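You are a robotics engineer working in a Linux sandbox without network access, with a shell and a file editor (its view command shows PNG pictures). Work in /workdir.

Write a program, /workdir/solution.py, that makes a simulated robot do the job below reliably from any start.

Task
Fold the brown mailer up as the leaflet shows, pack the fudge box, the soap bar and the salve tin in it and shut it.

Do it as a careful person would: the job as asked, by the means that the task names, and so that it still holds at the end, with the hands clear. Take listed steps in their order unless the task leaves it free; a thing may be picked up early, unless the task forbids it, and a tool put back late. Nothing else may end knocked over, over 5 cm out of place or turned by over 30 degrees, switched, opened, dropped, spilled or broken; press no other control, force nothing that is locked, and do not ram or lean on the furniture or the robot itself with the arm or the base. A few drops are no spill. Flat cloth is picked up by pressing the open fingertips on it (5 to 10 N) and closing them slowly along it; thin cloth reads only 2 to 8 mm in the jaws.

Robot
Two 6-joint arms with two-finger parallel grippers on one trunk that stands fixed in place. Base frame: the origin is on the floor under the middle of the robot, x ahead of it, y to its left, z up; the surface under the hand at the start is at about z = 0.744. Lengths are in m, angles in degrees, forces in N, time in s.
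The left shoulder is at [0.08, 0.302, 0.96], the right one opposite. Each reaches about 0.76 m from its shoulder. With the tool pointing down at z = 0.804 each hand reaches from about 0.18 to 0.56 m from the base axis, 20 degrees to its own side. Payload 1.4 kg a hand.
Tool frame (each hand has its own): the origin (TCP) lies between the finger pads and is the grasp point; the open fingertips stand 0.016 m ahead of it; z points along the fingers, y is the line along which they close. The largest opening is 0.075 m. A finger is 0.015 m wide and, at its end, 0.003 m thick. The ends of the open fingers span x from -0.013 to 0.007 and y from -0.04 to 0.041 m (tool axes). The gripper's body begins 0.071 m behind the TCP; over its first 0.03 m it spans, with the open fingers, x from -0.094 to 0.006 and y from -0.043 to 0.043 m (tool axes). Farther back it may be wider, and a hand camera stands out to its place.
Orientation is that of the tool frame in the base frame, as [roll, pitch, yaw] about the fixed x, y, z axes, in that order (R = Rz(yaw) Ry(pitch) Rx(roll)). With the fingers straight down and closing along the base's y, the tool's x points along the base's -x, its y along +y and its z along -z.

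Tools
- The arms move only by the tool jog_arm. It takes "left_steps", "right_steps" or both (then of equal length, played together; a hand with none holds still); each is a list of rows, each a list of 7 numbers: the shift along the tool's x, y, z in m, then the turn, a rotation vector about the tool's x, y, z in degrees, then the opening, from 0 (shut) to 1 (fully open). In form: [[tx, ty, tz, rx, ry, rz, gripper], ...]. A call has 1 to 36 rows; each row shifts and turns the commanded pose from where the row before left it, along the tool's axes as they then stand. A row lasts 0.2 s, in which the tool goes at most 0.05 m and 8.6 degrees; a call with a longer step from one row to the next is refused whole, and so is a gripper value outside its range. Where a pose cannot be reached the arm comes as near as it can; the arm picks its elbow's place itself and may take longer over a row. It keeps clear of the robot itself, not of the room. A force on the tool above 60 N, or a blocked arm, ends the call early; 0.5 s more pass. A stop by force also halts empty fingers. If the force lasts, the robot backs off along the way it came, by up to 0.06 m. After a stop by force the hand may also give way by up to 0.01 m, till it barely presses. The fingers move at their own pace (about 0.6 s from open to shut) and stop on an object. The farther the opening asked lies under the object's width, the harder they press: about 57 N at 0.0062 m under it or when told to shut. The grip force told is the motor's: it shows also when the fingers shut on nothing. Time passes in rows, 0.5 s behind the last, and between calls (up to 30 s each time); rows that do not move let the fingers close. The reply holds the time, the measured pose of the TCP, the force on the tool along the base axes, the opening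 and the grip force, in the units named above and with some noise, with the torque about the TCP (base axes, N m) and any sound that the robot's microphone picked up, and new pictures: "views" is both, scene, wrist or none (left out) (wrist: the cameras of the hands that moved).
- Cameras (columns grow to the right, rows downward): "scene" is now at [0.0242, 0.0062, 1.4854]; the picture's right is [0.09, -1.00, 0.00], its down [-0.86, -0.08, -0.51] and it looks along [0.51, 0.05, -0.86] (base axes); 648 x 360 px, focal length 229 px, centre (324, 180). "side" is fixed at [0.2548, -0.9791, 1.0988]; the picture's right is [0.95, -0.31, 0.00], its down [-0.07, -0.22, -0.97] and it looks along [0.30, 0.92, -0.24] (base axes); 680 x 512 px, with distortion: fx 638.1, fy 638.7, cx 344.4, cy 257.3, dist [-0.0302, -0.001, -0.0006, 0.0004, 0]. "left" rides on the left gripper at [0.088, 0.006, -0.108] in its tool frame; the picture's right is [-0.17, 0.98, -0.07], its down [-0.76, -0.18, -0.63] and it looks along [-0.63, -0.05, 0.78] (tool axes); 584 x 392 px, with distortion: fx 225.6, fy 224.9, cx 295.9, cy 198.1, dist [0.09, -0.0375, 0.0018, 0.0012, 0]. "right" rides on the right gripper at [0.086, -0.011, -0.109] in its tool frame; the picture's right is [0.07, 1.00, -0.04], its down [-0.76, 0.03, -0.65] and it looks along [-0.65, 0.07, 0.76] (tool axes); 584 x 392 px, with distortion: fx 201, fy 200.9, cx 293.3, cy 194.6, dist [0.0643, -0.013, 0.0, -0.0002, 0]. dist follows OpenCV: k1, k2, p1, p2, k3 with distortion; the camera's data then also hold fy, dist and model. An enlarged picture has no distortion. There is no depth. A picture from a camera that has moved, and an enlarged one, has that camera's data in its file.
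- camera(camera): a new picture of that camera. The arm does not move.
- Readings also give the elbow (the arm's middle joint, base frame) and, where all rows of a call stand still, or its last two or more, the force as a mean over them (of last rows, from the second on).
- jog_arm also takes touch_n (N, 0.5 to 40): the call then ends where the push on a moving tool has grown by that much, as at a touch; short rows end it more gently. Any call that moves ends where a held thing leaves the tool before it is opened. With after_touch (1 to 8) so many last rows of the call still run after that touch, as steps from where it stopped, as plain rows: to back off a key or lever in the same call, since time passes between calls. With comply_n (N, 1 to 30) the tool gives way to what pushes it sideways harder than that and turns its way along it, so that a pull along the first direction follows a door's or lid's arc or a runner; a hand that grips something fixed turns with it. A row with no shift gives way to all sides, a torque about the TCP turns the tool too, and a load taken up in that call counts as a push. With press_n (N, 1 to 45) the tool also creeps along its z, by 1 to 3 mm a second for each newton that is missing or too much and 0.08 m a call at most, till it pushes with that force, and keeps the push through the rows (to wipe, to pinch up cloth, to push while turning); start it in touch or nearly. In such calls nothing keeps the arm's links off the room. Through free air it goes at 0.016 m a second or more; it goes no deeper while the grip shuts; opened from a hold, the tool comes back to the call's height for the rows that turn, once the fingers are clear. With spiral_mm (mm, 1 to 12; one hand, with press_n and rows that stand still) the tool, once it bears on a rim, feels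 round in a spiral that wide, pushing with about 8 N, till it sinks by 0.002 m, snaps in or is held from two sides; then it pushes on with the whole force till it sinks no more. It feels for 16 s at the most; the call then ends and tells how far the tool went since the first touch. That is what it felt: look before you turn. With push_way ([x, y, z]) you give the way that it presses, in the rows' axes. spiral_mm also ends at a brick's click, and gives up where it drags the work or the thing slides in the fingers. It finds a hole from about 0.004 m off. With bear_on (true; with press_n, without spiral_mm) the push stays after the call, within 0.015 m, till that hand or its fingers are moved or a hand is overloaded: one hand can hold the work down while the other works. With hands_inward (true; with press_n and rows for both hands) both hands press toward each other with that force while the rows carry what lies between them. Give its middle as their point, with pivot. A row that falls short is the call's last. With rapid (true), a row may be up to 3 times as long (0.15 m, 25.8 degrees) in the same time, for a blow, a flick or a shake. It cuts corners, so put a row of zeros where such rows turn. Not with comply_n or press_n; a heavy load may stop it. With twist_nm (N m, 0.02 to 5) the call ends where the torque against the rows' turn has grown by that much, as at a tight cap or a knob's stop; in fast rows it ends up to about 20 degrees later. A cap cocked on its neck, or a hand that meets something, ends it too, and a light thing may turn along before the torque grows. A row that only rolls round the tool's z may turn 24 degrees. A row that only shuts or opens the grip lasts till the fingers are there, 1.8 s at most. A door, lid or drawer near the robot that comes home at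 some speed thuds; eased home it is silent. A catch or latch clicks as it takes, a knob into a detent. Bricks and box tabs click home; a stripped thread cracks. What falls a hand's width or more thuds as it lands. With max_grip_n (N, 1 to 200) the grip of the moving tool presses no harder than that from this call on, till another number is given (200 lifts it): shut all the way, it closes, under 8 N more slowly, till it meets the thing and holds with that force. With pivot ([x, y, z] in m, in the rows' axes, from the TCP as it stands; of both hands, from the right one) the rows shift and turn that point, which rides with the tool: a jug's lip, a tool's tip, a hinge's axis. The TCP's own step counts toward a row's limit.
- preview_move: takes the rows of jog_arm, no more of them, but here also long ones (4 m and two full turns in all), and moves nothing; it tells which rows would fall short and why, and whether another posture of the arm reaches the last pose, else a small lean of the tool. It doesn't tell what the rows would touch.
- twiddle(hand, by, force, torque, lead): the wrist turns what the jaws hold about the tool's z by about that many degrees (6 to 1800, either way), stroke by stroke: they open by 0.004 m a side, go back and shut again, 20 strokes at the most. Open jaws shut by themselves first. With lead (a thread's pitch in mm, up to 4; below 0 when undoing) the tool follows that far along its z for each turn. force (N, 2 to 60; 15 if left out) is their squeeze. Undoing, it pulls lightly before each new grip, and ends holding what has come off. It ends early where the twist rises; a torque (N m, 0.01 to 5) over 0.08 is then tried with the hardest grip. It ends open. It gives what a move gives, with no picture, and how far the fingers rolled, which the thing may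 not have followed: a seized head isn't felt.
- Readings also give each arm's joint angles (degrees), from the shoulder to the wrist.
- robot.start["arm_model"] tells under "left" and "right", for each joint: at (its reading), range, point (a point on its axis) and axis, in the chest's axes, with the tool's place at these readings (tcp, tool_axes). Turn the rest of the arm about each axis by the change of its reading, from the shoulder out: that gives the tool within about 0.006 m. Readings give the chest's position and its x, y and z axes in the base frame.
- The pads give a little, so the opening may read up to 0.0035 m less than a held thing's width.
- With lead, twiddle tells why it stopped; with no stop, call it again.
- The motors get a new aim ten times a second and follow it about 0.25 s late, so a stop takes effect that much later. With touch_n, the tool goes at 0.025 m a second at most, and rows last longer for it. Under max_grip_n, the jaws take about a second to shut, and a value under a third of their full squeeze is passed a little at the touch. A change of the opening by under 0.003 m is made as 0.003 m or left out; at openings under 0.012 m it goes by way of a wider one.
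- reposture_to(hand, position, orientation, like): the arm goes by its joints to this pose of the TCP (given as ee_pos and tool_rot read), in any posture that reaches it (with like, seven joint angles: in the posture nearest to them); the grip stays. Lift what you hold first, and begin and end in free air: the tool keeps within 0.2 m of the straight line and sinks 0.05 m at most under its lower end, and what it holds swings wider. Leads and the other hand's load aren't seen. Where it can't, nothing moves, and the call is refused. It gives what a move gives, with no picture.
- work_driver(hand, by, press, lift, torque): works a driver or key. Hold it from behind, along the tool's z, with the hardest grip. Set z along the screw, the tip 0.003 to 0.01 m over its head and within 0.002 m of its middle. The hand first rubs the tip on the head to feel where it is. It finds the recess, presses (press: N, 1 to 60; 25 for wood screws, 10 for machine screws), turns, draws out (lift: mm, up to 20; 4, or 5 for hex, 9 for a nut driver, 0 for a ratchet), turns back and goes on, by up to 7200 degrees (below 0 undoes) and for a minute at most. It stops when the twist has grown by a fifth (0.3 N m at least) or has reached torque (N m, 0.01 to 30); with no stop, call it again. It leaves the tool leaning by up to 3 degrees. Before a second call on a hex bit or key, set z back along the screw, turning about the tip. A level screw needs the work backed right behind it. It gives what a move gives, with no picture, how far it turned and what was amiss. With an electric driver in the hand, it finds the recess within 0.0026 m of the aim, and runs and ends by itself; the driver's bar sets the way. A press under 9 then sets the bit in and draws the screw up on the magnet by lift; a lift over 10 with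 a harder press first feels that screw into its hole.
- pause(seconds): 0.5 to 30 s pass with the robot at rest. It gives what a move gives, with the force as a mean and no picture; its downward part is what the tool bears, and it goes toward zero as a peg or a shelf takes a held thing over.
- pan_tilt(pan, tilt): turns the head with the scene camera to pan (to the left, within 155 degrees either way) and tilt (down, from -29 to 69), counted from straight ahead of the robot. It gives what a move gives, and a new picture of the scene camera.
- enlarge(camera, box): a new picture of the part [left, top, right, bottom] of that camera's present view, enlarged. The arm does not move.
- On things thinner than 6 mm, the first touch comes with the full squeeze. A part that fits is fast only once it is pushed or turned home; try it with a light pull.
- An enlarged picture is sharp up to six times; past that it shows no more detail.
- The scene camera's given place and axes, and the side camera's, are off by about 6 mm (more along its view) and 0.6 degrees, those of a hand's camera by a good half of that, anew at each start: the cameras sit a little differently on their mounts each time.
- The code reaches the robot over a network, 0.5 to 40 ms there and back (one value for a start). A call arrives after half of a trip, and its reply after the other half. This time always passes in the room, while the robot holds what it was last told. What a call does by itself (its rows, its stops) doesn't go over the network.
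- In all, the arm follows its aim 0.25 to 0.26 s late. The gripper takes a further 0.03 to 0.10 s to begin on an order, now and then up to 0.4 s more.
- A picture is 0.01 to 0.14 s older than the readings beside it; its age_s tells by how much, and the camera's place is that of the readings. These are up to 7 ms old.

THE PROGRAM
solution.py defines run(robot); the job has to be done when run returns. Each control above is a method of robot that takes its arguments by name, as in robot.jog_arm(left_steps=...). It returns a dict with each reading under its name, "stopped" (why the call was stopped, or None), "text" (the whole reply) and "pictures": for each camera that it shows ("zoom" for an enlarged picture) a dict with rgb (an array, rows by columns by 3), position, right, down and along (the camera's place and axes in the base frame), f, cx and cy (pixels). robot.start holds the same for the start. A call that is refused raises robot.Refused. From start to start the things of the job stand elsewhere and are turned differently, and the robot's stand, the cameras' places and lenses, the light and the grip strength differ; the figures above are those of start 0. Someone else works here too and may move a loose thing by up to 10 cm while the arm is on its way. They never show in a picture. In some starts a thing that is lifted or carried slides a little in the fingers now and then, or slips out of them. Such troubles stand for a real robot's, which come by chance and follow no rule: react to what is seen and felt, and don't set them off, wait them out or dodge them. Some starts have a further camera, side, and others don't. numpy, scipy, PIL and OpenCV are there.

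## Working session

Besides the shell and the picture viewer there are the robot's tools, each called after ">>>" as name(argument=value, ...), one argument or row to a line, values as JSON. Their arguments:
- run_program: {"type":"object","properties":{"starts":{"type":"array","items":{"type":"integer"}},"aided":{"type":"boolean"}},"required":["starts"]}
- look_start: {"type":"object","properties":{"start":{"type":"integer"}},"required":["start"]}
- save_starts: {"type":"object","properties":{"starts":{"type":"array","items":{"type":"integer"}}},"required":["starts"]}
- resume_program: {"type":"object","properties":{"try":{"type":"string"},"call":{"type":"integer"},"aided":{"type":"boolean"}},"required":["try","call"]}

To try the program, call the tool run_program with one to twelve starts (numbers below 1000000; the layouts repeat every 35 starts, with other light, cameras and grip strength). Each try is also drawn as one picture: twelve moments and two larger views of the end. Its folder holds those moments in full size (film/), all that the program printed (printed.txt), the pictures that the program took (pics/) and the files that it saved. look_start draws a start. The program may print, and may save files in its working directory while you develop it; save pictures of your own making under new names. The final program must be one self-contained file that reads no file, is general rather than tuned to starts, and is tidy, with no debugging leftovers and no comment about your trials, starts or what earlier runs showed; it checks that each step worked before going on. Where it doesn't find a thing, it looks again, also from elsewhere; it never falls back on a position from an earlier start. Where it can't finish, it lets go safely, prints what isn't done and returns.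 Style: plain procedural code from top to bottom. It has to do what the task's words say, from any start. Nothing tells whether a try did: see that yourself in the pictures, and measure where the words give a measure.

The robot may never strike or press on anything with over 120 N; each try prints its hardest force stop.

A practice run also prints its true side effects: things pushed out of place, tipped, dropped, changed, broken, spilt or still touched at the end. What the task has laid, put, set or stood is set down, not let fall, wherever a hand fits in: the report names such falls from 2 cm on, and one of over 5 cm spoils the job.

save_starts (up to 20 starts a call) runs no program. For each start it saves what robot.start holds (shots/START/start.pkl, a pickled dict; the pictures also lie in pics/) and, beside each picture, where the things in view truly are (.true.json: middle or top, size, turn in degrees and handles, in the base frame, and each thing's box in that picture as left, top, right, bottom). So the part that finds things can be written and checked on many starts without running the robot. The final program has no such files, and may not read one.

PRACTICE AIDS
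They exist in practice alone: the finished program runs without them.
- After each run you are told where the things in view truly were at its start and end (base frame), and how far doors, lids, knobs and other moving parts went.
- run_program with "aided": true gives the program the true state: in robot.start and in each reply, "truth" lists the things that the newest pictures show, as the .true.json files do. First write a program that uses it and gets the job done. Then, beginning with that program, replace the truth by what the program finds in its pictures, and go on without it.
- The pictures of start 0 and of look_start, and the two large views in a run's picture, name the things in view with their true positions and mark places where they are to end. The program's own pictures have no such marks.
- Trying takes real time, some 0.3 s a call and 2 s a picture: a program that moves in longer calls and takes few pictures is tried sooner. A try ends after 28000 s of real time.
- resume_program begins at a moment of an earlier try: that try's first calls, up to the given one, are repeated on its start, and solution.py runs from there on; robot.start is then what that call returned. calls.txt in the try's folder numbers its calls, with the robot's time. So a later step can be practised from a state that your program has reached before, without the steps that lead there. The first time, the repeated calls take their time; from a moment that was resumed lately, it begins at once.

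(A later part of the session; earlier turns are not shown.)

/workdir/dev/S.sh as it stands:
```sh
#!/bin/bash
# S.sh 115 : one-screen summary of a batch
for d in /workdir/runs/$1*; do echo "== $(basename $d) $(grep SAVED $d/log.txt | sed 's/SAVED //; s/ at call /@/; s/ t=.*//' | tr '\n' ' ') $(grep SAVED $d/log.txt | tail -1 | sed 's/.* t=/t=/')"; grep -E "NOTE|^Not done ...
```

>>> run_program(
  starts=[96,132,99,100,101,102,103,104,105,108,119,161],
  aided=true,
)

```text
start 96: the program ran to its end; ended at 833 s after 609 calls; force stops 0; side effects: none; picture: runs/142_start96/film.png
truly, at the start (base frame, m): brown mailer middle [0.376, 0.077, 0.737], turned -64.0 degrees; fudge box middle [0.344, 0.386, 0.746], turned -169.0 degrees; brown mailer inside top [0.38, 0.079, 0.738], turned -64.0 degrees; soap bar middle [0.383, 0.308, 0.746], turned 23.0 degrees; salve tin middle [0.487, -0.283, 0.746], turned 120.0 degrees; brown mailer left wall top middle [0.303, 0.227, 0.737], turned to 0.0 degrees (shut 90.0, open 0.0); brown mailer left outer wall middle [0.318, 0.194, 0.737], turned to -0.0 degrees (shut 90.0, open 0.0); brown mailer left inner wall middle [0.287, 0.258, 0.737], turned to 0.0 degrees (shut 90.0, open 0.0); brown mailer right front ear middle [0.349, -0.072, 0.737], turned to -0.0 degrees (shut 90.0, open 0.0); brown mailer left back ear middle [0.404, 0.225, 0.737], turned to 0.0 degrees (shut 90.0, open 0.0); brown mailer front wall middle [0.294, 0.037, 0.737], turned to 0.0 degrees (shut 90.0, open 0.0); brown mailer left front ear middle [0.242, 0.146, 0.737], turned to -0.0 degrees (shut 90.0, open 0.0); brown mailer right outer wall middle [0.434, -0.041, 0.737], turned to -0.0 degrees (shut 90.0, open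 0.0); brown mailer left lid wing middle [0.491, 0.257, 0.737], turned to 0.0 degrees (shut 90.0, open 0.0); brown mailer right wall top middle [0.45, -0.073, 0.737], turned to 0.0 degrees (shut 90.0, open 0.0); brown mailer back wall middle [0.458, 0.117, 0.737], turned to -0.0 degrees (shut 90.0, open 0.0)
truly, at the end (base frame, m): brown mailer middle [0.413, -0.013, 0.737], turned -91.0 degrees; soap bar middle [0.419, -0.071, 0.749], turned 0.0 degrees
truly, parts that move: brown mailer left wall top turns from 90 (shut) to 0 (open) degrees: 0 at the start, -2 to 92.2 on the way, 81.7 at the end; brown mailer left outer wall turns from 90 (shut) to 0 (open) degrees: -0 at the start, -0.1 to 90.4 on the way, 89.6 at the end; brown mailer left inner wall turns from 90 (shut) to 0 (open) degrees: 0 at the start, -0.1 to 103.2 on the way, 97.6 at the end; brown mailer right front ear turns from 90 (shut) to 0 (open) degrees: -0 at the start, -74.3 to 155.6 on the way, 89.5 at the end; brown mailer left back ear turns from 90 (shut) to 0 (open) degrees: 0 at the start, -71.5 to 155.5 on the way, 89.5 at the end; brown mailer front wall turns from 90 (shut) to 0 (open) degrees: 0 at the start, 0 to 160 on the way, 89.2 at the end; brown mailer left front ear turns from 90 (shut) to 0 (open) degrees: -0 at the start, -74.3 to 155.5 on the way, 89.5 at the end; brown mailer right outer wall turns from 90 (shut) to 0 (open) degrees: -0 at the start, -0 to 90.4 on the way, 89.6 at the end

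start 132: the program ran to its end; ended at 742 s after 549 calls; force stops 0; side effects: none; picture: runs/142_start132/film.png
truly, at the start (base frame, m): brown mailer middle [0.279, -0.008, 0.745], turned -85.0 degrees; fudge box middle [0.505, 0.252, 0.754], turned -103.0 degrees; brown mailer inside top [0.283, -0.008, 0.746], turned -85.0 degrees; soap bar middle [0.335, 0.347, 0.754], turned 103.0 degrees; salve tin middle [0.235, -0.309, 0.753], turned 169.0 degrees; brown mailer right outer wall middle [0.29, -0.139, 0.745], turned to -0.0 degrees (shut 90.0, open 0.0); brown mailer right back ear middle [0.379, -0.122, 0.745], turned to 0.0 degrees (shut 90.0, open 0.0); brown mailer left back ear middle [0.359, 0.12, 0.745], turned to 0.0 degrees (shut 90.0, open 0.0); brown mailer left inner wall middle [0.263, 0.193, 0.745], turned to 0.0 degrees (shut 90.0, open 0.0); brown mailer right wall top middle [0.293, -0.175, 0.745], turned to 0.0 degrees (shut 90.0, open 0.0); brown mailer left wall top middle [0.265, 0.158, 0.745], turned to 0.0 degrees (shut 90.0, open 0.0); brown mailer left outer wall middle [0.268, 0.122, 0.745], turned to -0.0 degrees (shut 90.0, open 0.0); brown mailer back wall middle [0.371, -0.001, 0.745], turned to -0.0 degrees (shut 90.0, open 0.0); brown mailer right inner wall middle [0.296, -0.21, 0.745], turned to 0.0 degrees (shut 90.0, open 0.0); brown mailer right front ear middle [0.2, -0.137, 0.745], turned to -0.0 degrees (shut 90.0, open 0.0); brown mailer left lid wing middle [0.452, 0.117, 0.745], turned to 0.0 degrees (shut 90.0, open 0.0)
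truly, at the end (base frame, m): brown mailer middle [0.417, 0.0, 0.745], turned -89.0 degrees; soap bar middle [0.423, -0.057, 0.757], turned 1.0 degrees; salve tin middle [0.421, 0.0, 0.756], turned -103.0 degrees
truly, parts that move: brown mailer right outer wall turns from 90 (shut) to 0 (open) degrees: -0 at the start, -0 to 90.4 on the way, 89.6 at the end; brown mailer right back ear turns from 90 (shut) to 0 (open) degrees: 0 at the start, -76.8 to 154.2 on the way, 89.5 at the end; brown mailer left back ear turns from 90 (shut) to 0 (open) degrees: 0 at the start, -76.8 to 152.2 on the way, 89.5 at the end; brown mailer left inner wall turns from 90 (shut) to 0 (open) degrees: 0 at the start, 0 to 104 on the way, 90.3 at the end; brown mailer right wall top turns from 90 (shut) to 0 (open) degrees: 0 at the start, -0.4 to 98.9 on the way, 89 at the end; brown mailer left wall top turns from 90 (shut) to 0 (open) degrees: 0 at the start, 0 to 98.9 on the way, 89.1 at the end; brown mailer left outer wall turns from 90 (shut) to 0 (open) degrees: -0 at the start, -0 to 90.4 on the way, 89.6 at the end; brown mailer back wall turns from 90 (shut) to 0 (open) degrees: -0 at the start, -0 to 161.9 on the way, 91.1 at the end

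start 99: the program ran to its end; ended at 819 s after 616 calls; force stops 0; side effects: none; picture: runs/142_start99/film.png
truly, at the start (base frame, m): brown mailer middle [0.453, 0.154, 0.751], turned -141.0 degrees; fudge box middle [0.386, 0.383, 0.759], turned 86.0 degrees; brown mailer inside top [0.456, 0.151, 0.753], turned -141.0 degrees; soap bar middle [0.293, 0.428, 0.76], turned -20.0 degrees; salve tin middle [0.508, -0.343, 0.759], turned 163.0 degrees; brown mailer right inner wall middle [0.297, 0.026, 0.751], turned to 0.0 degrees (shut 90.0, open 0.0); brown mailer right wall top middle [0.324, 0.048, 0.751], turned to 0.0 degrees (shut 90.0, open 0.0); brown mailer right outer wall middle [0.352, 0.071, 0.751], turned to -0.0 degrees (shut 90.0, open 0.0); brown mailer front wall middle [0.395, 0.224, 0.751], turned to 0.0 degrees (shut 90.0, open 0.0); brown mailer right front ear middle [0.302, 0.147, 0.751], turned to -0.0 degrees (shut 90.0, open 0.0); brown mailer right back ear middle [0.417, 0.007, 0.751], turned to 0.0 degrees (shut 90.0, open 0.0); brown mailer left front ear middle [0.49, 0.301, 0.751], turned to -0.0 degrees (shut 90.0, open 0.0); brown mailer right lid wing middle [0.483, -0.057, 0.751], turned to 0.0 degrees (shut 90.0, open 0.0); brown mailer back wall middle [0.511, 0.083, 0.751], turned to -0.0 degrees (shut 90.0, open 0.0); brown mailer left outer wall middle [0.554, 0.237, 0.751], turned to -0.0 degrees (shut 90.0, open 0.0); brown mailer left wall top middle [0.582, 0.26, 0.751], turned to 0.0 degrees (shut 90.0, open 0.0)
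truly, at the end (base frame, m): brown mailer middle [0.41, 0.004, 0.751], turned -90.0 degrees; soap bar middle [0.408, -0.051, 0.763], turned -180.0 degrees
truly, parts that move: brown mailer right inner wall turns from 90 (shut) to 0 (open) degrees: 0 at the start, -1.3 to 109.7 on the way, 88.5 at the end; brown mailer right wall top turns from 90 (shut) to 0 (open) degrees: 0 at the start, -1.5 to 98.7 on the way, 90.9 at the end; brown mailer right outer wall turns from 90 (shut) to 0 (open) degrees: -0 at the start, -0 to 90.4 on the way, 89.6 at the end; brown mailer front wall turns from 90 (shut) to 0 (open) degrees: 0 at the start, 0 to 160.5 on the way, 89.2 at the end; brown mailer right front ear turns from 90 (shut) to 0 (open) degrees: -0 at the start, -75.6 to 152 on the way, 89.5 at the end; brown mailer right back ear turns from 90 (shut) to 0 (open) degrees: 0 at the start, -69 to 153.2 on the way, 89.5 at the end; brown mailer left front ear turns from 90 (shut) to 0 (open) degrees: -0 at the start, -75.6 to 157.1 on the way, 89.5 at the end; brown mailer right lid wing turns from 90 (shut) to 0 (open) degrees: 0 at the start, 0 to 161.2 on the way, 92.7 at the end

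start 100: the program ran to its end; ended at 785 s after 599 calls; force stops 0; side effects: none; picture: runs/142_start100/film.png
truly, at the start (base frame, m): brown mailer middle [0.454, 0.115, 0.734], turned -85.0 degrees; fudge box middle [0.457, -0.29, 0.742], turned -153.0 degrees; brown mailer inside top [0.458, 0.115, 0.736], turned -85.0 degrees; soap bar middle [0.386, 0.464, 0.743], turned 105.0 degrees; salve tin middle [0.593, 0.329, 0.743], turned -179.0 degrees; brown mailer left front ear middle [0.353, 0.227, 0.734], turned to -0.0 degrees (shut 90.0, open 0.0); brown mailer left inner wall middle [0.435, 0.316, 0.734], turned to 0.0 degrees (shut 90.0, open 0.0); brown mailer left wall top middle [0.438, 0.281, 0.734], turned to 0.0 degrees (shut 90.0, open 0.0); brown mailer right front ear middle [0.376, -0.015, 0.734], turned to -0.0 degrees (shut 90.0, open 0.0); brown mailer left outer wall middle [0.441, 0.245, 0.734], turned to -0.0 degrees (shut 90.0, open 0.0); brown mailer front wall middle [0.363, 0.106, 0.734], turned to 0.0 degrees (shut 90.0, open 0.0); brown mailer right outer wall middle [0.466, -0.016, 0.734], turned to -0.0 degrees (shut 90.0, open 0.0); brown mailer left back ear middle [0.532, 0.244, 0.734], turned to 0.0 degrees (shut 90.0, open 0.0); brown mailer right wall top middle [0.47, -0.051, 0.734], turned to 0.0 degrees (shut 90.0, open 0.0); brown mailer right inner wall middle [0.473, -0.087, 0.734], turned to 0.0 degrees (shut 90.0, open 0.0); brown mailer back wall middle [0.545, 0.123, 0.734], turned to -0.0 degrees (shut 90.0, open 0.0)
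truly, at the end (base frame, m): brown mailer middle [0.412, 0.002, 0.734], turned -89.0 degrees; soap bar middle [0.416, -0.054, 0.746], turned 1.0 degrees
truly, parts that move: brown mailer left front ear turns from 90 (shut) to 0 (open) degrees: -0 at the start, -77.1 to 159.2 on the way, 89.5 at the end; brown mailer left inner wall turns from 90 (shut) to 0 (open) degrees: 0 at the start, 0 to 118.3 on the way, 98.9 at the end; brown mailer left wall top turns from 90 (shut) to 0 (open) degrees: 0 at the start, 0 to 98.7 on the way, 80.4 at the end; brown mailer right front ear turns from 90 (shut) to 0 (open) degrees: -0 at the start, -77.1 to 159.9 on the way, 89.5 at the end; brown mailer left outer wall turns from 90 (shut) to 0 (open) degrees: -0 at the start, -2.2 to 90.4 on the way, 89.7 at the end; brown mailer front wall turns from 90 (shut) to 0 (open) degrees: 0 at the start, 0 to 161 on the way, 89.3 at the end; brown mailer right outer wall turns from 90 (shut) to 0 (open) degrees: -0 at the start, -0 to 90.4 on the way, 89.6 at the end; brown mailer left back ear turns from 90 (shut) to 0 (open) degrees: 0 at the start, -46.7 to 152 on the way, 89.5 at the end

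start 101: the program ran to its end; ended at 642 s after 459 calls; force stops 0; side effects: none; picture: runs/142_start101/film.png
truly, at the start (base frame, m): brown mailer middle [0.453, 0.089, 0.735], turned -79.0 degrees; fudge box middle [0.478, 0.408, 0.743], turned -63.0 degrees; brown mailer inside top [0.457, 0.089, 0.736], turned -79.0 degrees; soap bar middle [0.345, -0.313, 0.743], turned -117.0 degrees; salve tin middle [0.723, 0.325, 0.743], turned 106.0 degrees; brown mailer right front ear middle [0.387, -0.047, 0.735], turned to -0.0 degrees (shut 90.0, open 0.0); brown mailer left front ear middle [0.342, 0.191, 0.735], turned to -0.0 degrees (shut 90.0, open 0.0); brown mailer front wall middle [0.363, 0.071, 0.735], turned to 0.0 degrees (shut 90.0, open 0.0); brown mailer left wall top middle [0.421, 0.253, 0.735], turned to 0.0 degrees (shut 90.0, open 0.0); brown mailer left outer wall middle [0.428, 0.217, 0.735], turned to -0.0 degrees (shut 90.0, open 0.0); brown mailer left inner wall middle [0.415, 0.287, 0.735], turned to 0.0 degrees (shut 90.0, open 0.0); brown mailer right outer wall middle [0.478, -0.04, 0.735], turned to -0.0 degrees (shut 90.0, open 0.0); brown mailer right wall top middle [0.485, -0.075, 0.735], turned to 0.0 degrees (shut 90.0, open 0.0); brown mailer left back ear middle [0.519, 0.225, 0.735], turned to 0.0 degrees (shut 90.0, open 0.0); brown mailer right inner wall middle [0.491, -0.11, 0.735], turned to 0.0 degrees (shut 90.0, open 0.0); brown mailer back wall middle [0.543, 0.106, 0.735], turned to -0.0 degrees (shut 90.0, open 0.0)
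truly, at the end (base frame, m): brown mailer middle [0.399, 0.012, 0.735], turned -85.0 degrees; fudge box middle [0.472, 0.451, 0.743], turned -63.0 degrees; brown mailer inside top [0.403, 0.013, 0.736], turned -85.0 degrees; soap bar middle [0.345, -0.313, 0.743], turned -117.0 degrees; salve tin middle [0.723, 0.325, 0.743], turned 106.0 degrees
truly, parts that move: brown mailer right front ear turns from 90 (shut) to 0 (open) degrees: -0 at the start, -75.3 to 160.2 on the way, 92.5 at the end; brown mailer left front ear turns from 90 (shut) to 0 (open) degrees: -0 at the start, -75.3 to 163.7 on the way, 94.3 at the end; brown mailer front wall turns from 90 (shut) to 0 (open) degrees: 0 at the start, 0 to 160.4 on the way, 87.7 at the end; brown mailer left wall top turns from 90 (shut) to 0 (open) degrees: 0 at the start, -2.6 to 20.5 on the way, 5 at the end; brown mailer left outer wall turns from 90 (shut) to 0 (open) degrees: -0 at the start, -0 to 86.9 on the way, 14.2 at the end; brown mailer left inner wall turns from 90 (shut) to 0 (open) degrees: 0 at the start, 0 to 154.5 on the way, 74 at the end; brown mailer right outer wall turns from 90 (shut) to 0 (open) degrees: -0 at the start, -0 to 0.8 on the way, 0.6 at the end; brown mailer right wall top turns from 90 (shut) to 0 (open) degrees: 0 at the start, -0.4 to 0.7 on the way, 0.6 at the end
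FAILED box 369 t=518 RuntimeError('the tabs of the left wall did not click home') ['fold_sides:175', 'latch_side:166']
FAILED box 407 t=574 RuntimeError('an arm fell short') ['fold_sides:173', 'raise_side:81', 'set_ears:57', 'fold_ear:261', 'work:56', 'move:52', 'move:265']
FAILED box 447 t=630 RuntimeError('an arm fell short') ['fold_sides:173', 'raise_side:81', 'set_ears:57', 'fold_ear:261', 'work:56', 'move:52', 'move:265']

start 102: the program ran to its end; ended at 829 s after 596 calls; force stops 0; side effects: none; picture: runs/142_start102/film.png
truly, at the start (base frame, m): brown mailer middle [0.464, 0.019, 0.741], turned 155.0 degrees; fudge box middle [0.298, -0.293, 0.75], turned -94.0 degrees; brown mailer inside top [0.462, 0.015, 0.742], turned 155.0 degrees; soap bar middle [0.305, 0.357, 0.748], turned -25.0 degrees; salve tin middle [0.531, 0.307, 0.748], turned 143.0 degrees; brown mailer right lid wing middle [0.287, -0.099, 0.741], turned to 0.0 degrees (shut 90.0, open 0.0); brown mailer right back ear middle [0.316, -0.012, 0.741], turned to 0.0 degrees (shut 90.0, open 0.0); brown mailer right front ear middle [0.392, 0.152, 0.741], turned to -0.0 degrees (shut 90.0, open 0.0); brown mailer right wall top middle [0.313, 0.089, 0.741], turned to 0.0 degrees (shut 90.0, open 0.0); brown mailer right outer wall middle [0.345, 0.074, 0.741], turned to -0.0 degrees (shut 90.0, open 0.0); brown mailer right inner wall middle [0.281, 0.104, 0.741], turned to 0.0 degrees (shut 90.0, open 0.0); brown mailer lid middle [0.388, -0.146, 0.741], turned to -0.0 degrees (shut 90.0, open 0.0); brown mailer back wall middle [0.425, -0.064, 0.741], turned to -0.0 degrees (shut 90.0, open 0.0); brown mailer tuck flap middle [0.351, -0.224, 0.741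], turned to -0.0 degrees (shut 90.0, open 0.0); brown mailer front wall middle [0.503, 0.102, 0.741], turned to 0.0 degrees (shut 90.0, open 0.0); brown mailer left lid wing middle [0.488, -0.193, 0.741], turned to 0.0 degrees (shut 90.0, open 0.0)
truly, at the end (base frame, m): brown mailer middle [0.399, 0.005, 0.741], turned -89.0 degrees; soap bar middle [0.408, -0.051, 0.751], turned 5.0 degrees; salve tin middle [0.4, 0.004, 0.751], turned 50.0 degrees
truly, parts that move: brown mailer right lid wing turns from 90 (shut) to 0 (open) degrees: 0 at the start, 0 to 157 on the way, 90.2 at the end; brown mailer right back ear turns from 90 (shut) to 0 (open) degrees: 0 at the start, -43.6 to 151.1 on the way, 89.5 at the end; brown mailer right front ear turns from 90 (shut) to 0 (open) degrees: -0 at the start, -76.4 to 159.2 on the way, 89.5 at the end; brown mailer right wall top turns from 90 (shut) to 0 (open) degrees: 0 at the start, -0.5 to 98.3 on the way, 89.9 at the end; brown mailer right outer wall turns from 90 (shut) to 0 (open) degrees: -0 at the start, -0 to 90.4 on the way, 89.6 at the end; brown mailer right inner wall turns from 90 (shut) to 0 (open) degrees: 0 at the start, 0 to 113 on the way, 89.5 at the end; brown mailer lid turns from 90 (shut) to 0 (open) degrees: -0 at the start, -2.3 to 91.2 on the way, 91.2 at the end; brown mailer back wall turns from 90 (shut) to 0 (open) degrees: -0 at the start, -0 to 153.5 on the way, 91.1 at the end

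start 103: the program ran to its end; ended at 892 s after 653 calls; force stops 0; side effects: none; picture: runs/142_start103/film.png
truly, at the start (base frame, m): brown mailer middle [0.463, 0.003, 0.74], turned -169.0 degrees; fudge box middle [0.435, 0.192, 0.748], turned 54.0 degrees; brown mailer inside top [0.464, -0.001, 0.742], turned -169.0 degrees; soap bar middle [0.558, 0.273, 0.749], turned 29.0 degrees; salve tin middle [0.319, -0.246, 0.749], turned -82.0 degrees; brown mailer right back ear middle [0.361, -0.108, 0.74], turned to 0.0 degrees (shut 90.0, open 0.0); brown mailer right wall top middle [0.299, -0.028, 0.74], turned to -0.0 degrees (shut 90.0, open 0.0); brown mailer right inner wall middle [0.265, -0.035, 0.74], turned to -0.0 degrees (shut 90.0, open 0.0); brown mailer right lid wing middle [0.388, -0.197, 0.74], turned to 0.0 degrees (shut 90.0, open 0.0); brown mailer right front ear middle [0.327, 0.069, 0.74], turned to -0.0 degrees (shut 90.0, open 0.0); brown mailer right outer wall middle [0.335, -0.022, 0.74], turned to -0.0 degrees (shut 90.0, open 0.0); brown mailer front wall middle [0.446, 0.092, 0.74], turned to 0.0 degrees (shut 90.0, open 0.0); brown mailer back wall middle [0.48, -0.087, 0.74], turned to -0.0 degrees (shut 90.0, open 0.0); brown mailer lid middle [0.497, -0.175, 0.74], turned to -0.0 degrees (shut 90.0, open 0.0); brown mailer left front ear middle [0.566, 0.114, 0.74], turned to -0.0 degrees (shut 90.0, open 0.0); brown mailer tuck flap middle [0.513, -0.26, 0.74], turned to -0.0 degrees (shut 90.0, open 0.0)
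truly, at the end (base frame, m): soap bar middle [0.42, -0.06, 0.752], turned 3.0 degrees
truly, parts that move: brown mailer right back ear turns from 90 (shut) to 0 (open) degrees: 0 at the start, -74.6 to 153.5 on the way, 89.5 at the end; brown mailer right wall top turns from 90 (shut) to 0 (open) degrees: -0 at the start, -2 to 98.3 on the way, 90.2 at the end; brown mailer right inner wall turns from 90 (shut) to 0 (open) degrees: -0 at the start, -1.6 to 113.1 on the way, 89.1 at the end; brown mailer right lid wing turns from 90 (shut) to 0 (open) degrees: 0 at the start, 0 to 158.9 on the way, 91 at the end; brown mailer right front ear turns from 90 (shut) to 0 (open) degrees: -0 at the start, -75.1 to 158.4 on the way, 89.5 at the end; brown mailer right outer wall turns from 90 (shut) to 0 (open) degrees: -0 at the start, -0 to 90.4 on the way, 89.6 at the end; brown mailer front wall turns from 90 (shut) to 0 (open) degrees: 0 at the start, 0 to 160.3 on the way, 89.3 at the end; brown mailer back wall turns from 90 (shut) to 0 (open) degrees: -0 at the start, -0 to 161.3 on the way, 91.1 at the end

start 104: the program ran to its end; ended at 680 s after 606 calls; force stops 0; side effects: none; picture: runs/142_start104/film.png
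truly, at the start (base frame, m): brown mailer middle [0.324, -0.068, 0.745], turned -114.0 degrees; fudge box middle [0.53, 0.135, 0.754], turned 119.0 degrees; brown mailer inside top [0.327, -0.069, 0.747], turned -114.0 degrees; soap bar middle [0.232, 0.282, 0.754], turned 13.0 degrees; salve tin middle [0.334, -0.379, 0.754], turned 82.0 degrees; brown mailer right back ear middle [0.356, -0.215, 0.745], turned to 0.0 degrees (shut 90.0, open 0.0); brown mailer left front ear middle [0.291, 0.08, 0.745], turned to -0.0 degrees (shut 90.0, open 0.0); brown mailer right outer wall middle [0.27, -0.187, 0.745], turned to -0.0 degrees (shut 90.0, open 0.0); brown mailer left wall top middle [0.392, 0.085, 0.745], turned to 0.0 degrees (shut 90.0, open 0.0); brown mailer left outer wall middle [0.377, 0.052, 0.745], turned to -0.0 degrees (shut 90.0, open 0.0); brown mailer right wall top middle [0.255, -0.22, 0.745], turned to 0.0 degrees (shut 90.0, open 0.0); brown mailer left inner wall middle [0.406, 0.117, 0.745], turned to 0.0 degrees (shut 90.0, open 0.0); brown mailer right lid wing middle [0.444, -0.244, 0.745], turned to 0.0 degrees (shut 90.0, open 0.0); brown mailer right inner wall middle [0.241, -0.252, 0.745], turned to 0.0 degrees (shut 90.0, open 0.0); brown mailer back wall middle [0.407, -0.105, 0.745], turned to -0.0 degrees (shut 90.0, open 0.0); brown mailer front wall middle [0.24, -0.03, 0.745], turned to 0.0 degrees (shut 90.0, open 0.0)
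truly, at the end (base frame, m): brown mailer middle [0.41, -0.002, 0.745], turned -90.0 degrees; fudge box middle [0.407, 0.053, 0.757], turned 179.0 degrees; brown mailer inside top [0.414, -0.002, 0.747], turned -90.0 degrees; soap bar middle [0.232, 0.282, 0.754], turned 13.0 degrees; salve tin middle [0.334, -0.379, 0.754], turned 82.0 degrees
truly, parts that move: brown mailer right back ear turns from 90 (shut) to 0 (open) degrees: 0 at the start, -74.1 to 152.4 on the way, 89.5 at the end; brown mailer left front ear turns from 90 (shut) to 0 (open) degrees: -0 at the start, -72.6 to 162.8 on the way, 89.5 at the end; brown mailer right outer wall turns from 90 (shut) to 0 (open) degrees: -0 at the start, -0 to 90.3 on the way, 89.6 at the end; brown mailer left wall top turns from 90 (shut) to 0 (open) degrees: 0 at the start, -2.5 to 99.1 on the way, 83.1 at the end; brown mailer left outer wall turns from 90 (shut) to 0 (open) degrees: -0 at the start, -0 to 90.4 on the way, 89.6 at the end; brown mailer right wall top turns from 90 (shut) to 0 (open) degrees: 0 at the start, -0.4 to 91.2 on the way, 82.1 at the end; brown mailer left inner wall turns from 90 (shut) to 0 (open) degrees: 0 at the start, 0 to 110.4 on the way, 96.2 at the end; brown mailer right lid wing turns from 90 (shut) to 0 (open) degrees: 0 at the start, 0 to 0.1 on the way, -0 at the end
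FAILED packed 493 t=638 RuntimeError('the soap bar cannot be packed') ['pack_goods:91']
FAILED packed 547 t=657 RuntimeError('the soap bar cannot be packed') ['pack_goods:91']
FAILED packed 601 t=676 RuntimeError('the soap bar cannot be packed') ['pack_goods:91']

start 105: the program ran to its end; ended at 720 s after 539 calls; force stops 0; side effects: none; picture: runs/142_start105/film.png
truly, at the start (base frame, m): brown mailer middle [0.446, 0.127, 0.745], turned 25.0 degrees; fudge box middle [0.326, 0.448, 0.754], turned 38.0 degrees; brown mailer inside top [0.444, 0.131, 0.747], turned 25.0 degrees; soap bar middle [0.573, 0.342, 0.754], turned -110.0 degrees; salve tin middle [0.327, -0.161, 0.754], turned -31.0 degrees; brown mailer left inner wall middle [0.263, 0.042, 0.745], turned to -0.0 degrees (shut 90.0, open 0.0); brown mailer left wall top middle [0.295, 0.057, 0.745], turned to -0.0 degrees (shut 90.0, open 0.0); brown mailer left outer wall middle [0.327, 0.072, 0.745], turned to -0.0 degrees (shut 90.0, open 0.0); brown mailer left front ear middle [0.374, -0.006, 0.745], turned to -0.0 degrees (shut 90.0, open 0.0); brown mailer left back ear middle [0.298, 0.158, 0.745], turned to 0.0 degrees (shut 90.0, open 0.0); brown mailer left lid wing middle [0.268, 0.245, 0.745], turned to 0.0 degrees (shut 90.0, open 0.0); brown mailer lid middle [0.369, 0.292, 0.745], turned to -0.0 degrees (shut 90.0, open 0.0); brown mailer tuck flap middle [0.333, 0.37, 0.745], turned to -0.0 degrees (shut 90.0, open 0.0); brown mailer back wall middle [0.407, 0.21, 0.745], turned to -0.0 degrees (shut 90.0, open 0.0); brown mailer front wall middle [0.484, 0.044, 0.745], turned to 0.0 degrees (shut 90.0, open 0.0); brown mailer right lid wing middle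 [0.47, 0.339, 0.745], turned to 0.0 degrees (shut 90.0, open 0.0)
truly, at the end (base frame, m): brown mailer middle [0.407, -0.003, 0.745], turned -90.0 degrees; soap bar middle [0.41, -0.059, 0.757], turned -179.0 degrees
truly, parts that move: brown mailer left inner wall turns from 90 (shut) to 0 (open) degrees: -0 at the start, -0.2 to 111.3 on the way, 92.2 at the end; brown mailer left wall top turns from 90 (shut) to 0 (open) degrees: -0 at the start, -0.2 to 87.5 on the way, 87.1 at the end; brown mailer left outer wall turns from 90 (shut) to 0 (open) degrees: -0 at the start, -0 to 90.4 on the way, 89.6 at the end; brown mailer left front ear turns from 90 (shut) to 0 (open) degrees: -0 at the start, -74.8 to 157.3 on the way, 89.6 at the end; brown mailer left back ear turns from 90 (shut) to 0 (open) degrees: 0 at the start, -63.3 to 154.9 on the way, 89.5 at the end; brown mailer left lid wing turns from 90 (shut) to 0 (open) degrees: 0 at the start, 0 to 158.8 on the way, 91.4 at the end; brown mailer lid turns from 90 (shut) to 0 (open) degrees: -0 at the start, -15.8 to 91.2 on the way, 91.2 at the end; brown mailer tuck flap turns from 90 (shut) to 0 (open) degrees: -0 at the start, -0 to 120 on the way, 88.5 at the end

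start 108: the program ran to its end; ended at 738 s after 550 calls; force stops 0; side effects: none; picture: runs/142_start108/film.png
truly, at the start (base frame, m): brown mailer middle [0.461, 0.042, 0.746], turned -37.0 degrees; fudge box middle [0.306, 0.292, 0.754], turned -124.0 degrees; brown mailer inside top [0.463, 0.045, 0.748], turned -37.0 degrees; soap bar middle [0.461, -0.218, 0.754], turned 106.0 degrees; salve tin middle [0.421, 0.283, 0.755], turned 140.0 degrees; brown mailer left inner wall middle [0.299, 0.162, 0.746], turned to 0.0 degrees (shut 90.0, open 0.0); brown mailer left wall top middle [0.327, 0.141, 0.746], turned to 0.0 degrees (shut 90.0, open 0.0); brown mailer left back ear middle [0.417, 0.186, 0.746], turned to 0.0 degrees (shut 90.0, open 0.0); brown mailer left outer wall middle [0.356, 0.12, 0.746], turned to -0.0 degrees (shut 90.0, open 0.0); brown mailer left lid wing middle [0.48, 0.254, 0.746], turned to 0.0 degrees (shut 90.0, open 0.0); brown mailer left front ear middle [0.31, 0.042, 0.746], turned to -0.0 degrees (shut 90.0, open 0.0); brown mailer back wall middle [0.516, 0.115, 0.746], turned to -0.0 degrees (shut 90.0, open 0.0); brown mailer front wall middle [0.406, -0.032, 0.746], turned to 0.0 degrees (shut 90.0, open 0.0); brown mailer lid middle [0.569, 0.187, 0.746], turned to -0.0 degrees (shut 90.0, open 0.0); brown mailer tuck flap middle [0.621, 0.256, 0.746], turned to -0.0 degrees (shut 90.0, open 0.0); brown mailer right front ear middle [0.504, -0.103, 0.746], turned to -0.0 degrees (shut 90.0, open 0.0)
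truly, at the end (base frame, m): brown mailer middle [0.414, 0.014, 0.746], turned -89.0 degrees; soap bar middle [0.416, -0.043, 0.757], turned -176.0 degrees; salve tin middle [0.417, 0.014, 0.758], turned 97.0 degrees
truly, parts that move: brown mailer left inner wall turns from 90 (shut) to 0 (open) degrees: 0 at the start, 0 to 106.4 on the way, 97.1 at the end; brown mailer left wall top turns from 90 (shut) to 0 (open) degrees: 0 at the start, 0 to 98.8 on the way, 82.2 at the end; brown mailer left back ear turns from 90 (shut) to 0 (open) degrees: 0 at the start, -74.8 to 153.3 on the way, 89.5 at the end; brown mailer left outer wall turns from 90 (shut) to 0 (open) degrees: -0 at the start, -0 to 90.4 on the way, 89.6 at the end; brown mailer left lid wing turns from 90 (shut) to 0 (open) degrees: 0 at the start, 0 to 160.6 on the way, 92.2 at the end; brown mailer left front ear turns from 90 (shut) to 0 (open) degrees: -0 at the start, -73.6 to 155.3 on the way, 89.5 at the end; brown mailer back wall turns from 90 (shut) to 0 (open) degrees: -0 at the start, -0 to 161.4 on the way, 91.1 at the end; brown mailer front wall turns from 90 (shut) to 0 (open) degrees: 0 at the start, 0 to 159.8 on the way, 89.2 at the end

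start 119: the program ran to its end; ended at 927 s after 705 calls; force stops 0; side effects: none; picture: runs/142_start119/film.png
truly, at the start (base frame, m): brown mailer middle [0.372, 0.01, 0.747], turned -43.0 degrees; fudge box middle [0.382, 0.267, 0.756], turned -124.0 degrees; brown mailer inside top [0.374, 0.013, 0.748], turned -43.0 degrees; soap bar middle [0.338, 0.542, 0.755], turned 157.0 degrees; salve tin middle [0.351, -0.258, 0.755], turned -55.0 degrees; brown mailer front wall middle [0.309, -0.056, 0.747], turned to 0.0 degrees (shut 90.0, open 0.0); brown mailer left front ear middle [0.222, 0.027, 0.747], turned to -0.0 degrees (shut 90.0, open 0.0); brown mailer left back ear middle [0.345, 0.159, 0.747], turned to 0.0 degrees (shut 90.0, open 0.0); brown mailer left lid wing middle [0.415, 0.219, 0.747], turned to 0.0 degrees (shut 90.0, open 0.0); brown mailer left inner wall middle [0.224, 0.148, 0.747], turned to 0.0 degrees (shut 90.0, open 0.0); brown mailer left wall top middle [0.25, 0.124, 0.747], turned to -0.0 degrees (shut 90.0, open 0.0); brown mailer right front ear middle [0.399, -0.138, 0.747], turned to -0.0 degrees (shut 90.0, open 0.0); brown mailer left outer wall middle [0.276, 0.1, 0.747], turned to -0.0 degrees (shut 90.0, open 0.0); brown mailer right outer wall middle [0.468, -0.079, 0.747], turned to -0.0 degrees (shut 90.0, open 0.0); brown mailer back wall middle [0.434, 0.077, 0.747], turned to -0.0 degrees (shut 90.0, open 0.0); brown mailer right wall top middle [0.494, -0.103, 0.747], turned to 0.0 degrees (shut 90.0, open 0.0)
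truly, at the end (base frame, m): brown mailer middle [0.412, -0.01, 0.747], turned -89.0 degrees; soap bar middle [0.416, -0.064, 0.758], turned -178.0 degrees; salve tin middle [0.412, -0.005, 0.758], turned -116.0 degrees
truly, parts that move: brown mailer front wall turns from 90 (shut) to 0 (open) degrees: 0 at the start, 0 to 160.2 on the way, 89.2 at the end; brown mailer left front ear turns from 90 (shut) to 0 (open) degrees: -0 at the start, -74.9 to 154.1 on the way, 89.5 at the end; brown mailer left back ear turns from 90 (shut) to 0 (open) degrees: 0 at the start, -73.8 to 151.6 on the way, 89.5 at the end; brown mailer left lid wing turns from 90 (shut) to 0 (open) degrees: 0 at the start, 0 to 159.1 on the way, 91.6 at the end; brown mailer left inner wall turns from 90 (shut) to 0 (open) degrees: 0 at the start, 0 to 103.5 on the way, 93.9 at the end; brown mailer left wall top turns from 90 (shut) to 0 (open) degrees: -0 at the start, -0 to 98.8 on the way, 85.5 at the end; brown mailer right front ear turns from 90 (shut) to 0 (open) degrees: -0 at the start, -74.9 to 158.5 on the way, 89.5 at the end; brown mailer left outer wall turns from 90 (shut) to 0 (open) degrees: -0 at the start, -0 to 90.4 on the way, 89.6 at the end
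FAILED box 451 t=635 RuntimeError('the right outer wall does not come up') ['fold_sides:173', 'raise_side:107']

start 161: the program crashed; ended at 592 s after 425 calls; force stops 0; side effects: none; picture: runs/142_start161/film.png
truly, at the start (base frame, m): brown mailer middle [0.35, 0.004, 0.747], turned -20.0 degrees; fudge box middle [0.211, 0.454, 0.755], turned 101.0 degrees; brown mailer inside top [0.352, 0.008, 0.748], turned -20.0 degrees; soap bar middle [0.352, 0.498, 0.756], turned 28.0 degrees; salve tin middle [0.279, -0.23, 0.755], turned -153.0 degrees; brown mailer left outer wall middle [0.228, 0.05, 0.747], turned to -0.0 degrees (shut 90.0, open 0.0); brown mailer left front ear middle [0.205, -0.038, 0.747], turned to -0.0 degrees (shut 90.0, open 0.0); brown mailer left wall top middle [0.194, 0.063, 0.747], turned to -0.0 degrees (shut 90.0, open 0.0); brown mailer front wall middle [0.319, -0.081, 0.747], turned to 0.0 degrees (shut 90.0, open 0.0); brown mailer left inner wall middle [0.161, 0.075, 0.747], turned to -0.0 degrees (shut 90.0, open 0.0); brown mailer left back ear middle [0.268, 0.131, 0.747], turned to 0.0 degrees (shut 90.0, open 0.0); brown mailer back wall middle [0.382, 0.09, 0.747], turned to -0.0 degrees (shut 90.0, open 0.0); brown mailer left lid wing middle [0.31, 0.214, 0.747], turned to 0.0 degrees (shut 90.0, open 0.0); brown mailer right front ear middle [0.433, -0.122, 0.747], turned to -0.0 degrees (shut 90.0, open 0.0); brown mailer right outer wall middle [0.473, -0.041, 0.747], turned to -0.0 degrees (shut 90.0, open 0.0); brown mailer tuck flap middle [0.444, 0.255, 0.747], turned to -0.0 degrees (shut 90.0, open 0.0)
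truly, at the end (base frame, m): brown mailer middle [0.402, -0.001, 0.747], turned -91.0 degrees; fudge box middle [0.209, 0.452, 0.755], turned 100.0 degrees; brown mailer inside top [0.406, -0.001, 0.748], turned -91.0 degrees; soap bar middle [0.352, 0.498, 0.756], turned 28.0 degrees; salve tin middle [0.286, -0.33, 0.755], turned -152.0 degrees; brown mailer left wall top middle [0.404, 0.094, 0.812], turned to 80.9 degrees (shut 90.0, open 0.0); brown mailer left inner wall middle [0.403, 0.091, 0.781], turned to 98.3 degrees (shut 90.0, open 0.0); brown mailer left lid wing middle [0.463, 0.11, 0.87], turned to 0.3 degrees (shut 90.0, open 0.0)
truly, parts that move: brown mailer left outer wall turns from 90 (shut) to 0 (open) degrees: -0 at the start, -0 to 90.4 on the way, 89.6 at the end; brown mailer left front ear turns from 90 (shut) to 0 (open) degrees: -0 at the start, -77.2 to 162.7 on the way, 89.5 at the end; brown mailer left wall top turns from 90 (shut) to 0 (open) degrees: -0 at the start, -0.4 to 98.2 on the way, 80.9 at the end; brown mailer front wall turns from 90 (shut) to 0 (open) degrees: 0 at the start, 0 to 160.9 on the way, 89.1 at the end; brown mailer left inner wall turns from 90 (shut) to 0 (open) degrees: -0 at the start, -0.3 to 107.4 on the way, 98.3 at the end; brown mailer left back ear turns from 90 (shut) to 0 (open) degrees: 0 at the start, -33.7 to 154 on the way, 89.5 at the end; brown mailer back wall turns from 90 (shut) to 0 (open) degrees: -0 at the start, -0 to 150.4 on the way, 89.2 at the end; brown mailer left lid wing turns from 90 (shut) to 0 (open) degrees: 0 at the start, 0 to 0.3 on the way, 0.3 at the end
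FAILED back 118 t=187 RuntimeError('an arm was stopped on its way') ['fold_back_wall:208', 'lift_flap:122', 'work:56', 'move:52', 'move:268']
FAILED back 153 t=240 RuntimeError('an arm was stopped on its way') ['fold_back_wall:208', 'lift_flap:122', 'work:56', 'move:52', 'move:268']
FAILED packed 425 t=592 KeyError('left') ['pack_goods:89', 'put_in:44', 'g:86', 'pick_up:84']
Traceback (most recent call last):
  File "solution.py", line 2, in run
    def run(robot): flow(robot)
                    ~~~~^^^^^^^
  File "<string>", line 141, in flow
  File "/workdir/src/i_run.py", line 52, in run
    STEPS[done][0]()
    ~~~~~~~~~~~~~~^^
  File "<string>", line 132, in g
  File "/workdir/src/g_pack.py", line 89, in pack_goods
    put_in(name)
    ~~~~~~^^^^^^
  File "/workdir/src/g_pack.py", line 44, in put_in
    taken = pick_up(name, PACKING_PITCH)
  File "<string>", line 86, in g
  File "/workdir/src/d_lay.py", line 84, in pick_up
    item = see_item(name, *hand_camera(hand), distance_to(place[:, 3]) < 0.15)
                           ~~~~~~~~~~~^^^^^^
  File "/workdir/src/b_model.py", line 273, in hand_camera
    picture = state['reply']['pictures'][hand]
              ~~~~~~~~~~~~~~~~~~~~~~~~~~^^^^^^
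KeyError: 'left'
```

```bash
cd /workdir; dev/S.sh 142 3 | cut -c1-260
```

```text
== 142_start100 cal@37 clear@60 93 blank [384. -16.] -13.7 | laid@95 front@128 back@168 ears@247 box@413 packed@494 wings@553 shut@599  t=785 real=1823
   goods [('fudge', [-59, 4, 12], -90, 0), ('soap', [56, 2, 13], 90, 0), ('salve', [-3, 1, 13], -21, 0)]
     lwt=80 fw=89 rwt=92 bw=91 l=91 t=88
== 142_start101 cal@37 clear@59 92 blank [384. -21.] -14.2 | laid@94 front@126 back@165 ears@252  t=383 real=728
403 NOTE ["left : row 5 (row 5: the arm would meet the robot's body; short by 0.021 m and 4.0 degrees)"] None
405 NOTE ["left : row 1 (row 1: the arm would meet the robot's body; short by 0.043 m and 6.0 degrees)"] None
411 NOTE ["left : row 4 (row 4: the arm would meet the robot's body; short by 0.027 m and 0.0 degrees)"] None
== 142_start102 cal@37 clear@69 141 blank [386. -30.] -11.6 | laid@143 front@178 back@218 ears@297 box@387 packed@478 wings@537 shut@596  t=829 real=1740
   goods [('fudge', [-58, 1, 13], -93, 0), ('soap', [57, 8, 11], 93, 0), ('salve', [2, 1, 11], 139, 0)]
     rwt=90 l=91 bw=91 t=88 fw=89 lwt=81
== 142_start103 cal@37 clear@83 144 blank [387. -29.] -13.0 | laid@146 front@181 back@223 ears@302 box@465 packed@548 wings@607 shut@653  t=892 real=1975
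   goods [('fudge', [-59, 2, 12], 89, 0), ('soap', [55, 3, 13], 93, 0), ('salve', [-4, 2, 13], -48, 0)]
     rwt=90 fw=89 bw=91 l=91 t=88 lwt=91
== 142_start104 cal@37 clear@71 109 blank [381. -13.] -14.3 | laid@111 front@142 back@178 ears@257 box@421  t=597 real=1345
Not done: packing the goods, folding the lid's wings, shutting the lid.
   goods [('fudge', [-55, -3, 13], -91, 0), ('soap', [-283, -179, 10], 103, 0), ('salve', [377, -74, 10], 172, 0)]
== 142_start105 cal@37 clear@59 84 blank [381. -20.] -15.9 | laid@86 front@121 back@166 ears@245 box@353 packed@435 wings@494 shut@539  t=720 real=1617
   goods [('fudge', [-57, 1, 13], 89, 0), ('soap', [57, 3, 13], -90, 0), ('salve', [0, 5, 13], -3, 0)]
     lwt=87 l=91 t=88 bw=91 fw=89 rwt=90
== 142_start108 cal@37 clear@86 103 blank [380. -26.] -15.8 | laid@105 front@136 back@173 ears@252 box@339 packed@445 wings@504 shut@550  t=738 real=1523
   goods [('fudge', [-58, 5, 12], -93, 0), ('soap', [57, 0, 12], -88, 0), ('salve', [0, 3, 13], -175, 0)]
     lwt=82 bw=91 fw=89 l=91 t=88 rwt=84
== 142_start119 cal@37 clear@71 154 blank [365. -22.] -16.2 | laid@156 front@187 back@224 ears@303 box@517 packed@600 wings@659 shut@705  t=927 real=1990
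   goods [('fudge', [-62, -1, 13], -93, 0), ('soap', [54, 2, 12], -90, 0), ('salve', [-5, 0, 12], -28, 0)]
     fw=89 lwt=86 bw=91 rwt=82 l=91 t=88
== 142_start132 cal@37 clear@70 110 blank [377. -26.] -15.6 | laid@112 front@144 back@181 ears@268 box@361 packed@444 wings@503 shut@549  t=742 real=1562
   goods [('fudge', [-57, 1, 14], -91, 0), ('soap', [57, 4, 14], 90, 0), ('salve', [0, 4, 13], -14, 0)]
     rwt=89 lwt=89 bw=91 l=91 t=88 fw=89
== 142_start161 cal@37 clear@64 73 blank [372. -17.] -14.9 | laid@75 front@109 back@204 ears@283 box@389  t=570 real=1255
116 NOTE ['stopped in row 2 (right hand): the arm was blocked; the commanded pose is now the measured one'] stopped in row 2 (right hand): the arm was
151 NOTE ['stopped in row 2 (right hand): the arm was blocked; the commanded pose is now the measured one'] stopped in row 2 (right hand): the arm was
403 NOTE ["left : row 1 (row 1: the arm would meet the robot's body; short by 0.013 m and 1.0 degrees)"] None
   goods [('fudge', [-447, -205, 9], -168, 0), ('soap', [-498, -63, 10], 120, 0), ('salve', [332, -105, 9], -60, 0)]
== 142_start96 cal@37 clear@70 101 blank [375. -26.] -15.6 | laid@103 front@139 back@185 ears@264 box@423 packed@505 wings@564 shut@609  t=833 real=1879
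   goods [('fudge', [-58, 1, 13], -90, 0), ('soap', [58, 8, 13], 90, 0), ('salve', [0, 3, 13], -81, 0)]
     lwt=82 fw=89 rwt=81 bw=91 l=91 t=88
== 142_start99 cal@37 clear@47 99 blank [376. -21.] -17.4 | laid@101 front@136 back@180 ears@259 box@414 packed@512 wings@571 shut@616  t=819 real=1799
   goods [('fudge', [-58, 2, 12], 89, 0), ('soap', [55, -3, 13], -91, 0), ('salve', [-3, 4, 12], -40, 0)]
     rwt=91 fw=89 bw=91 lwt=89 l=91 t=88
```

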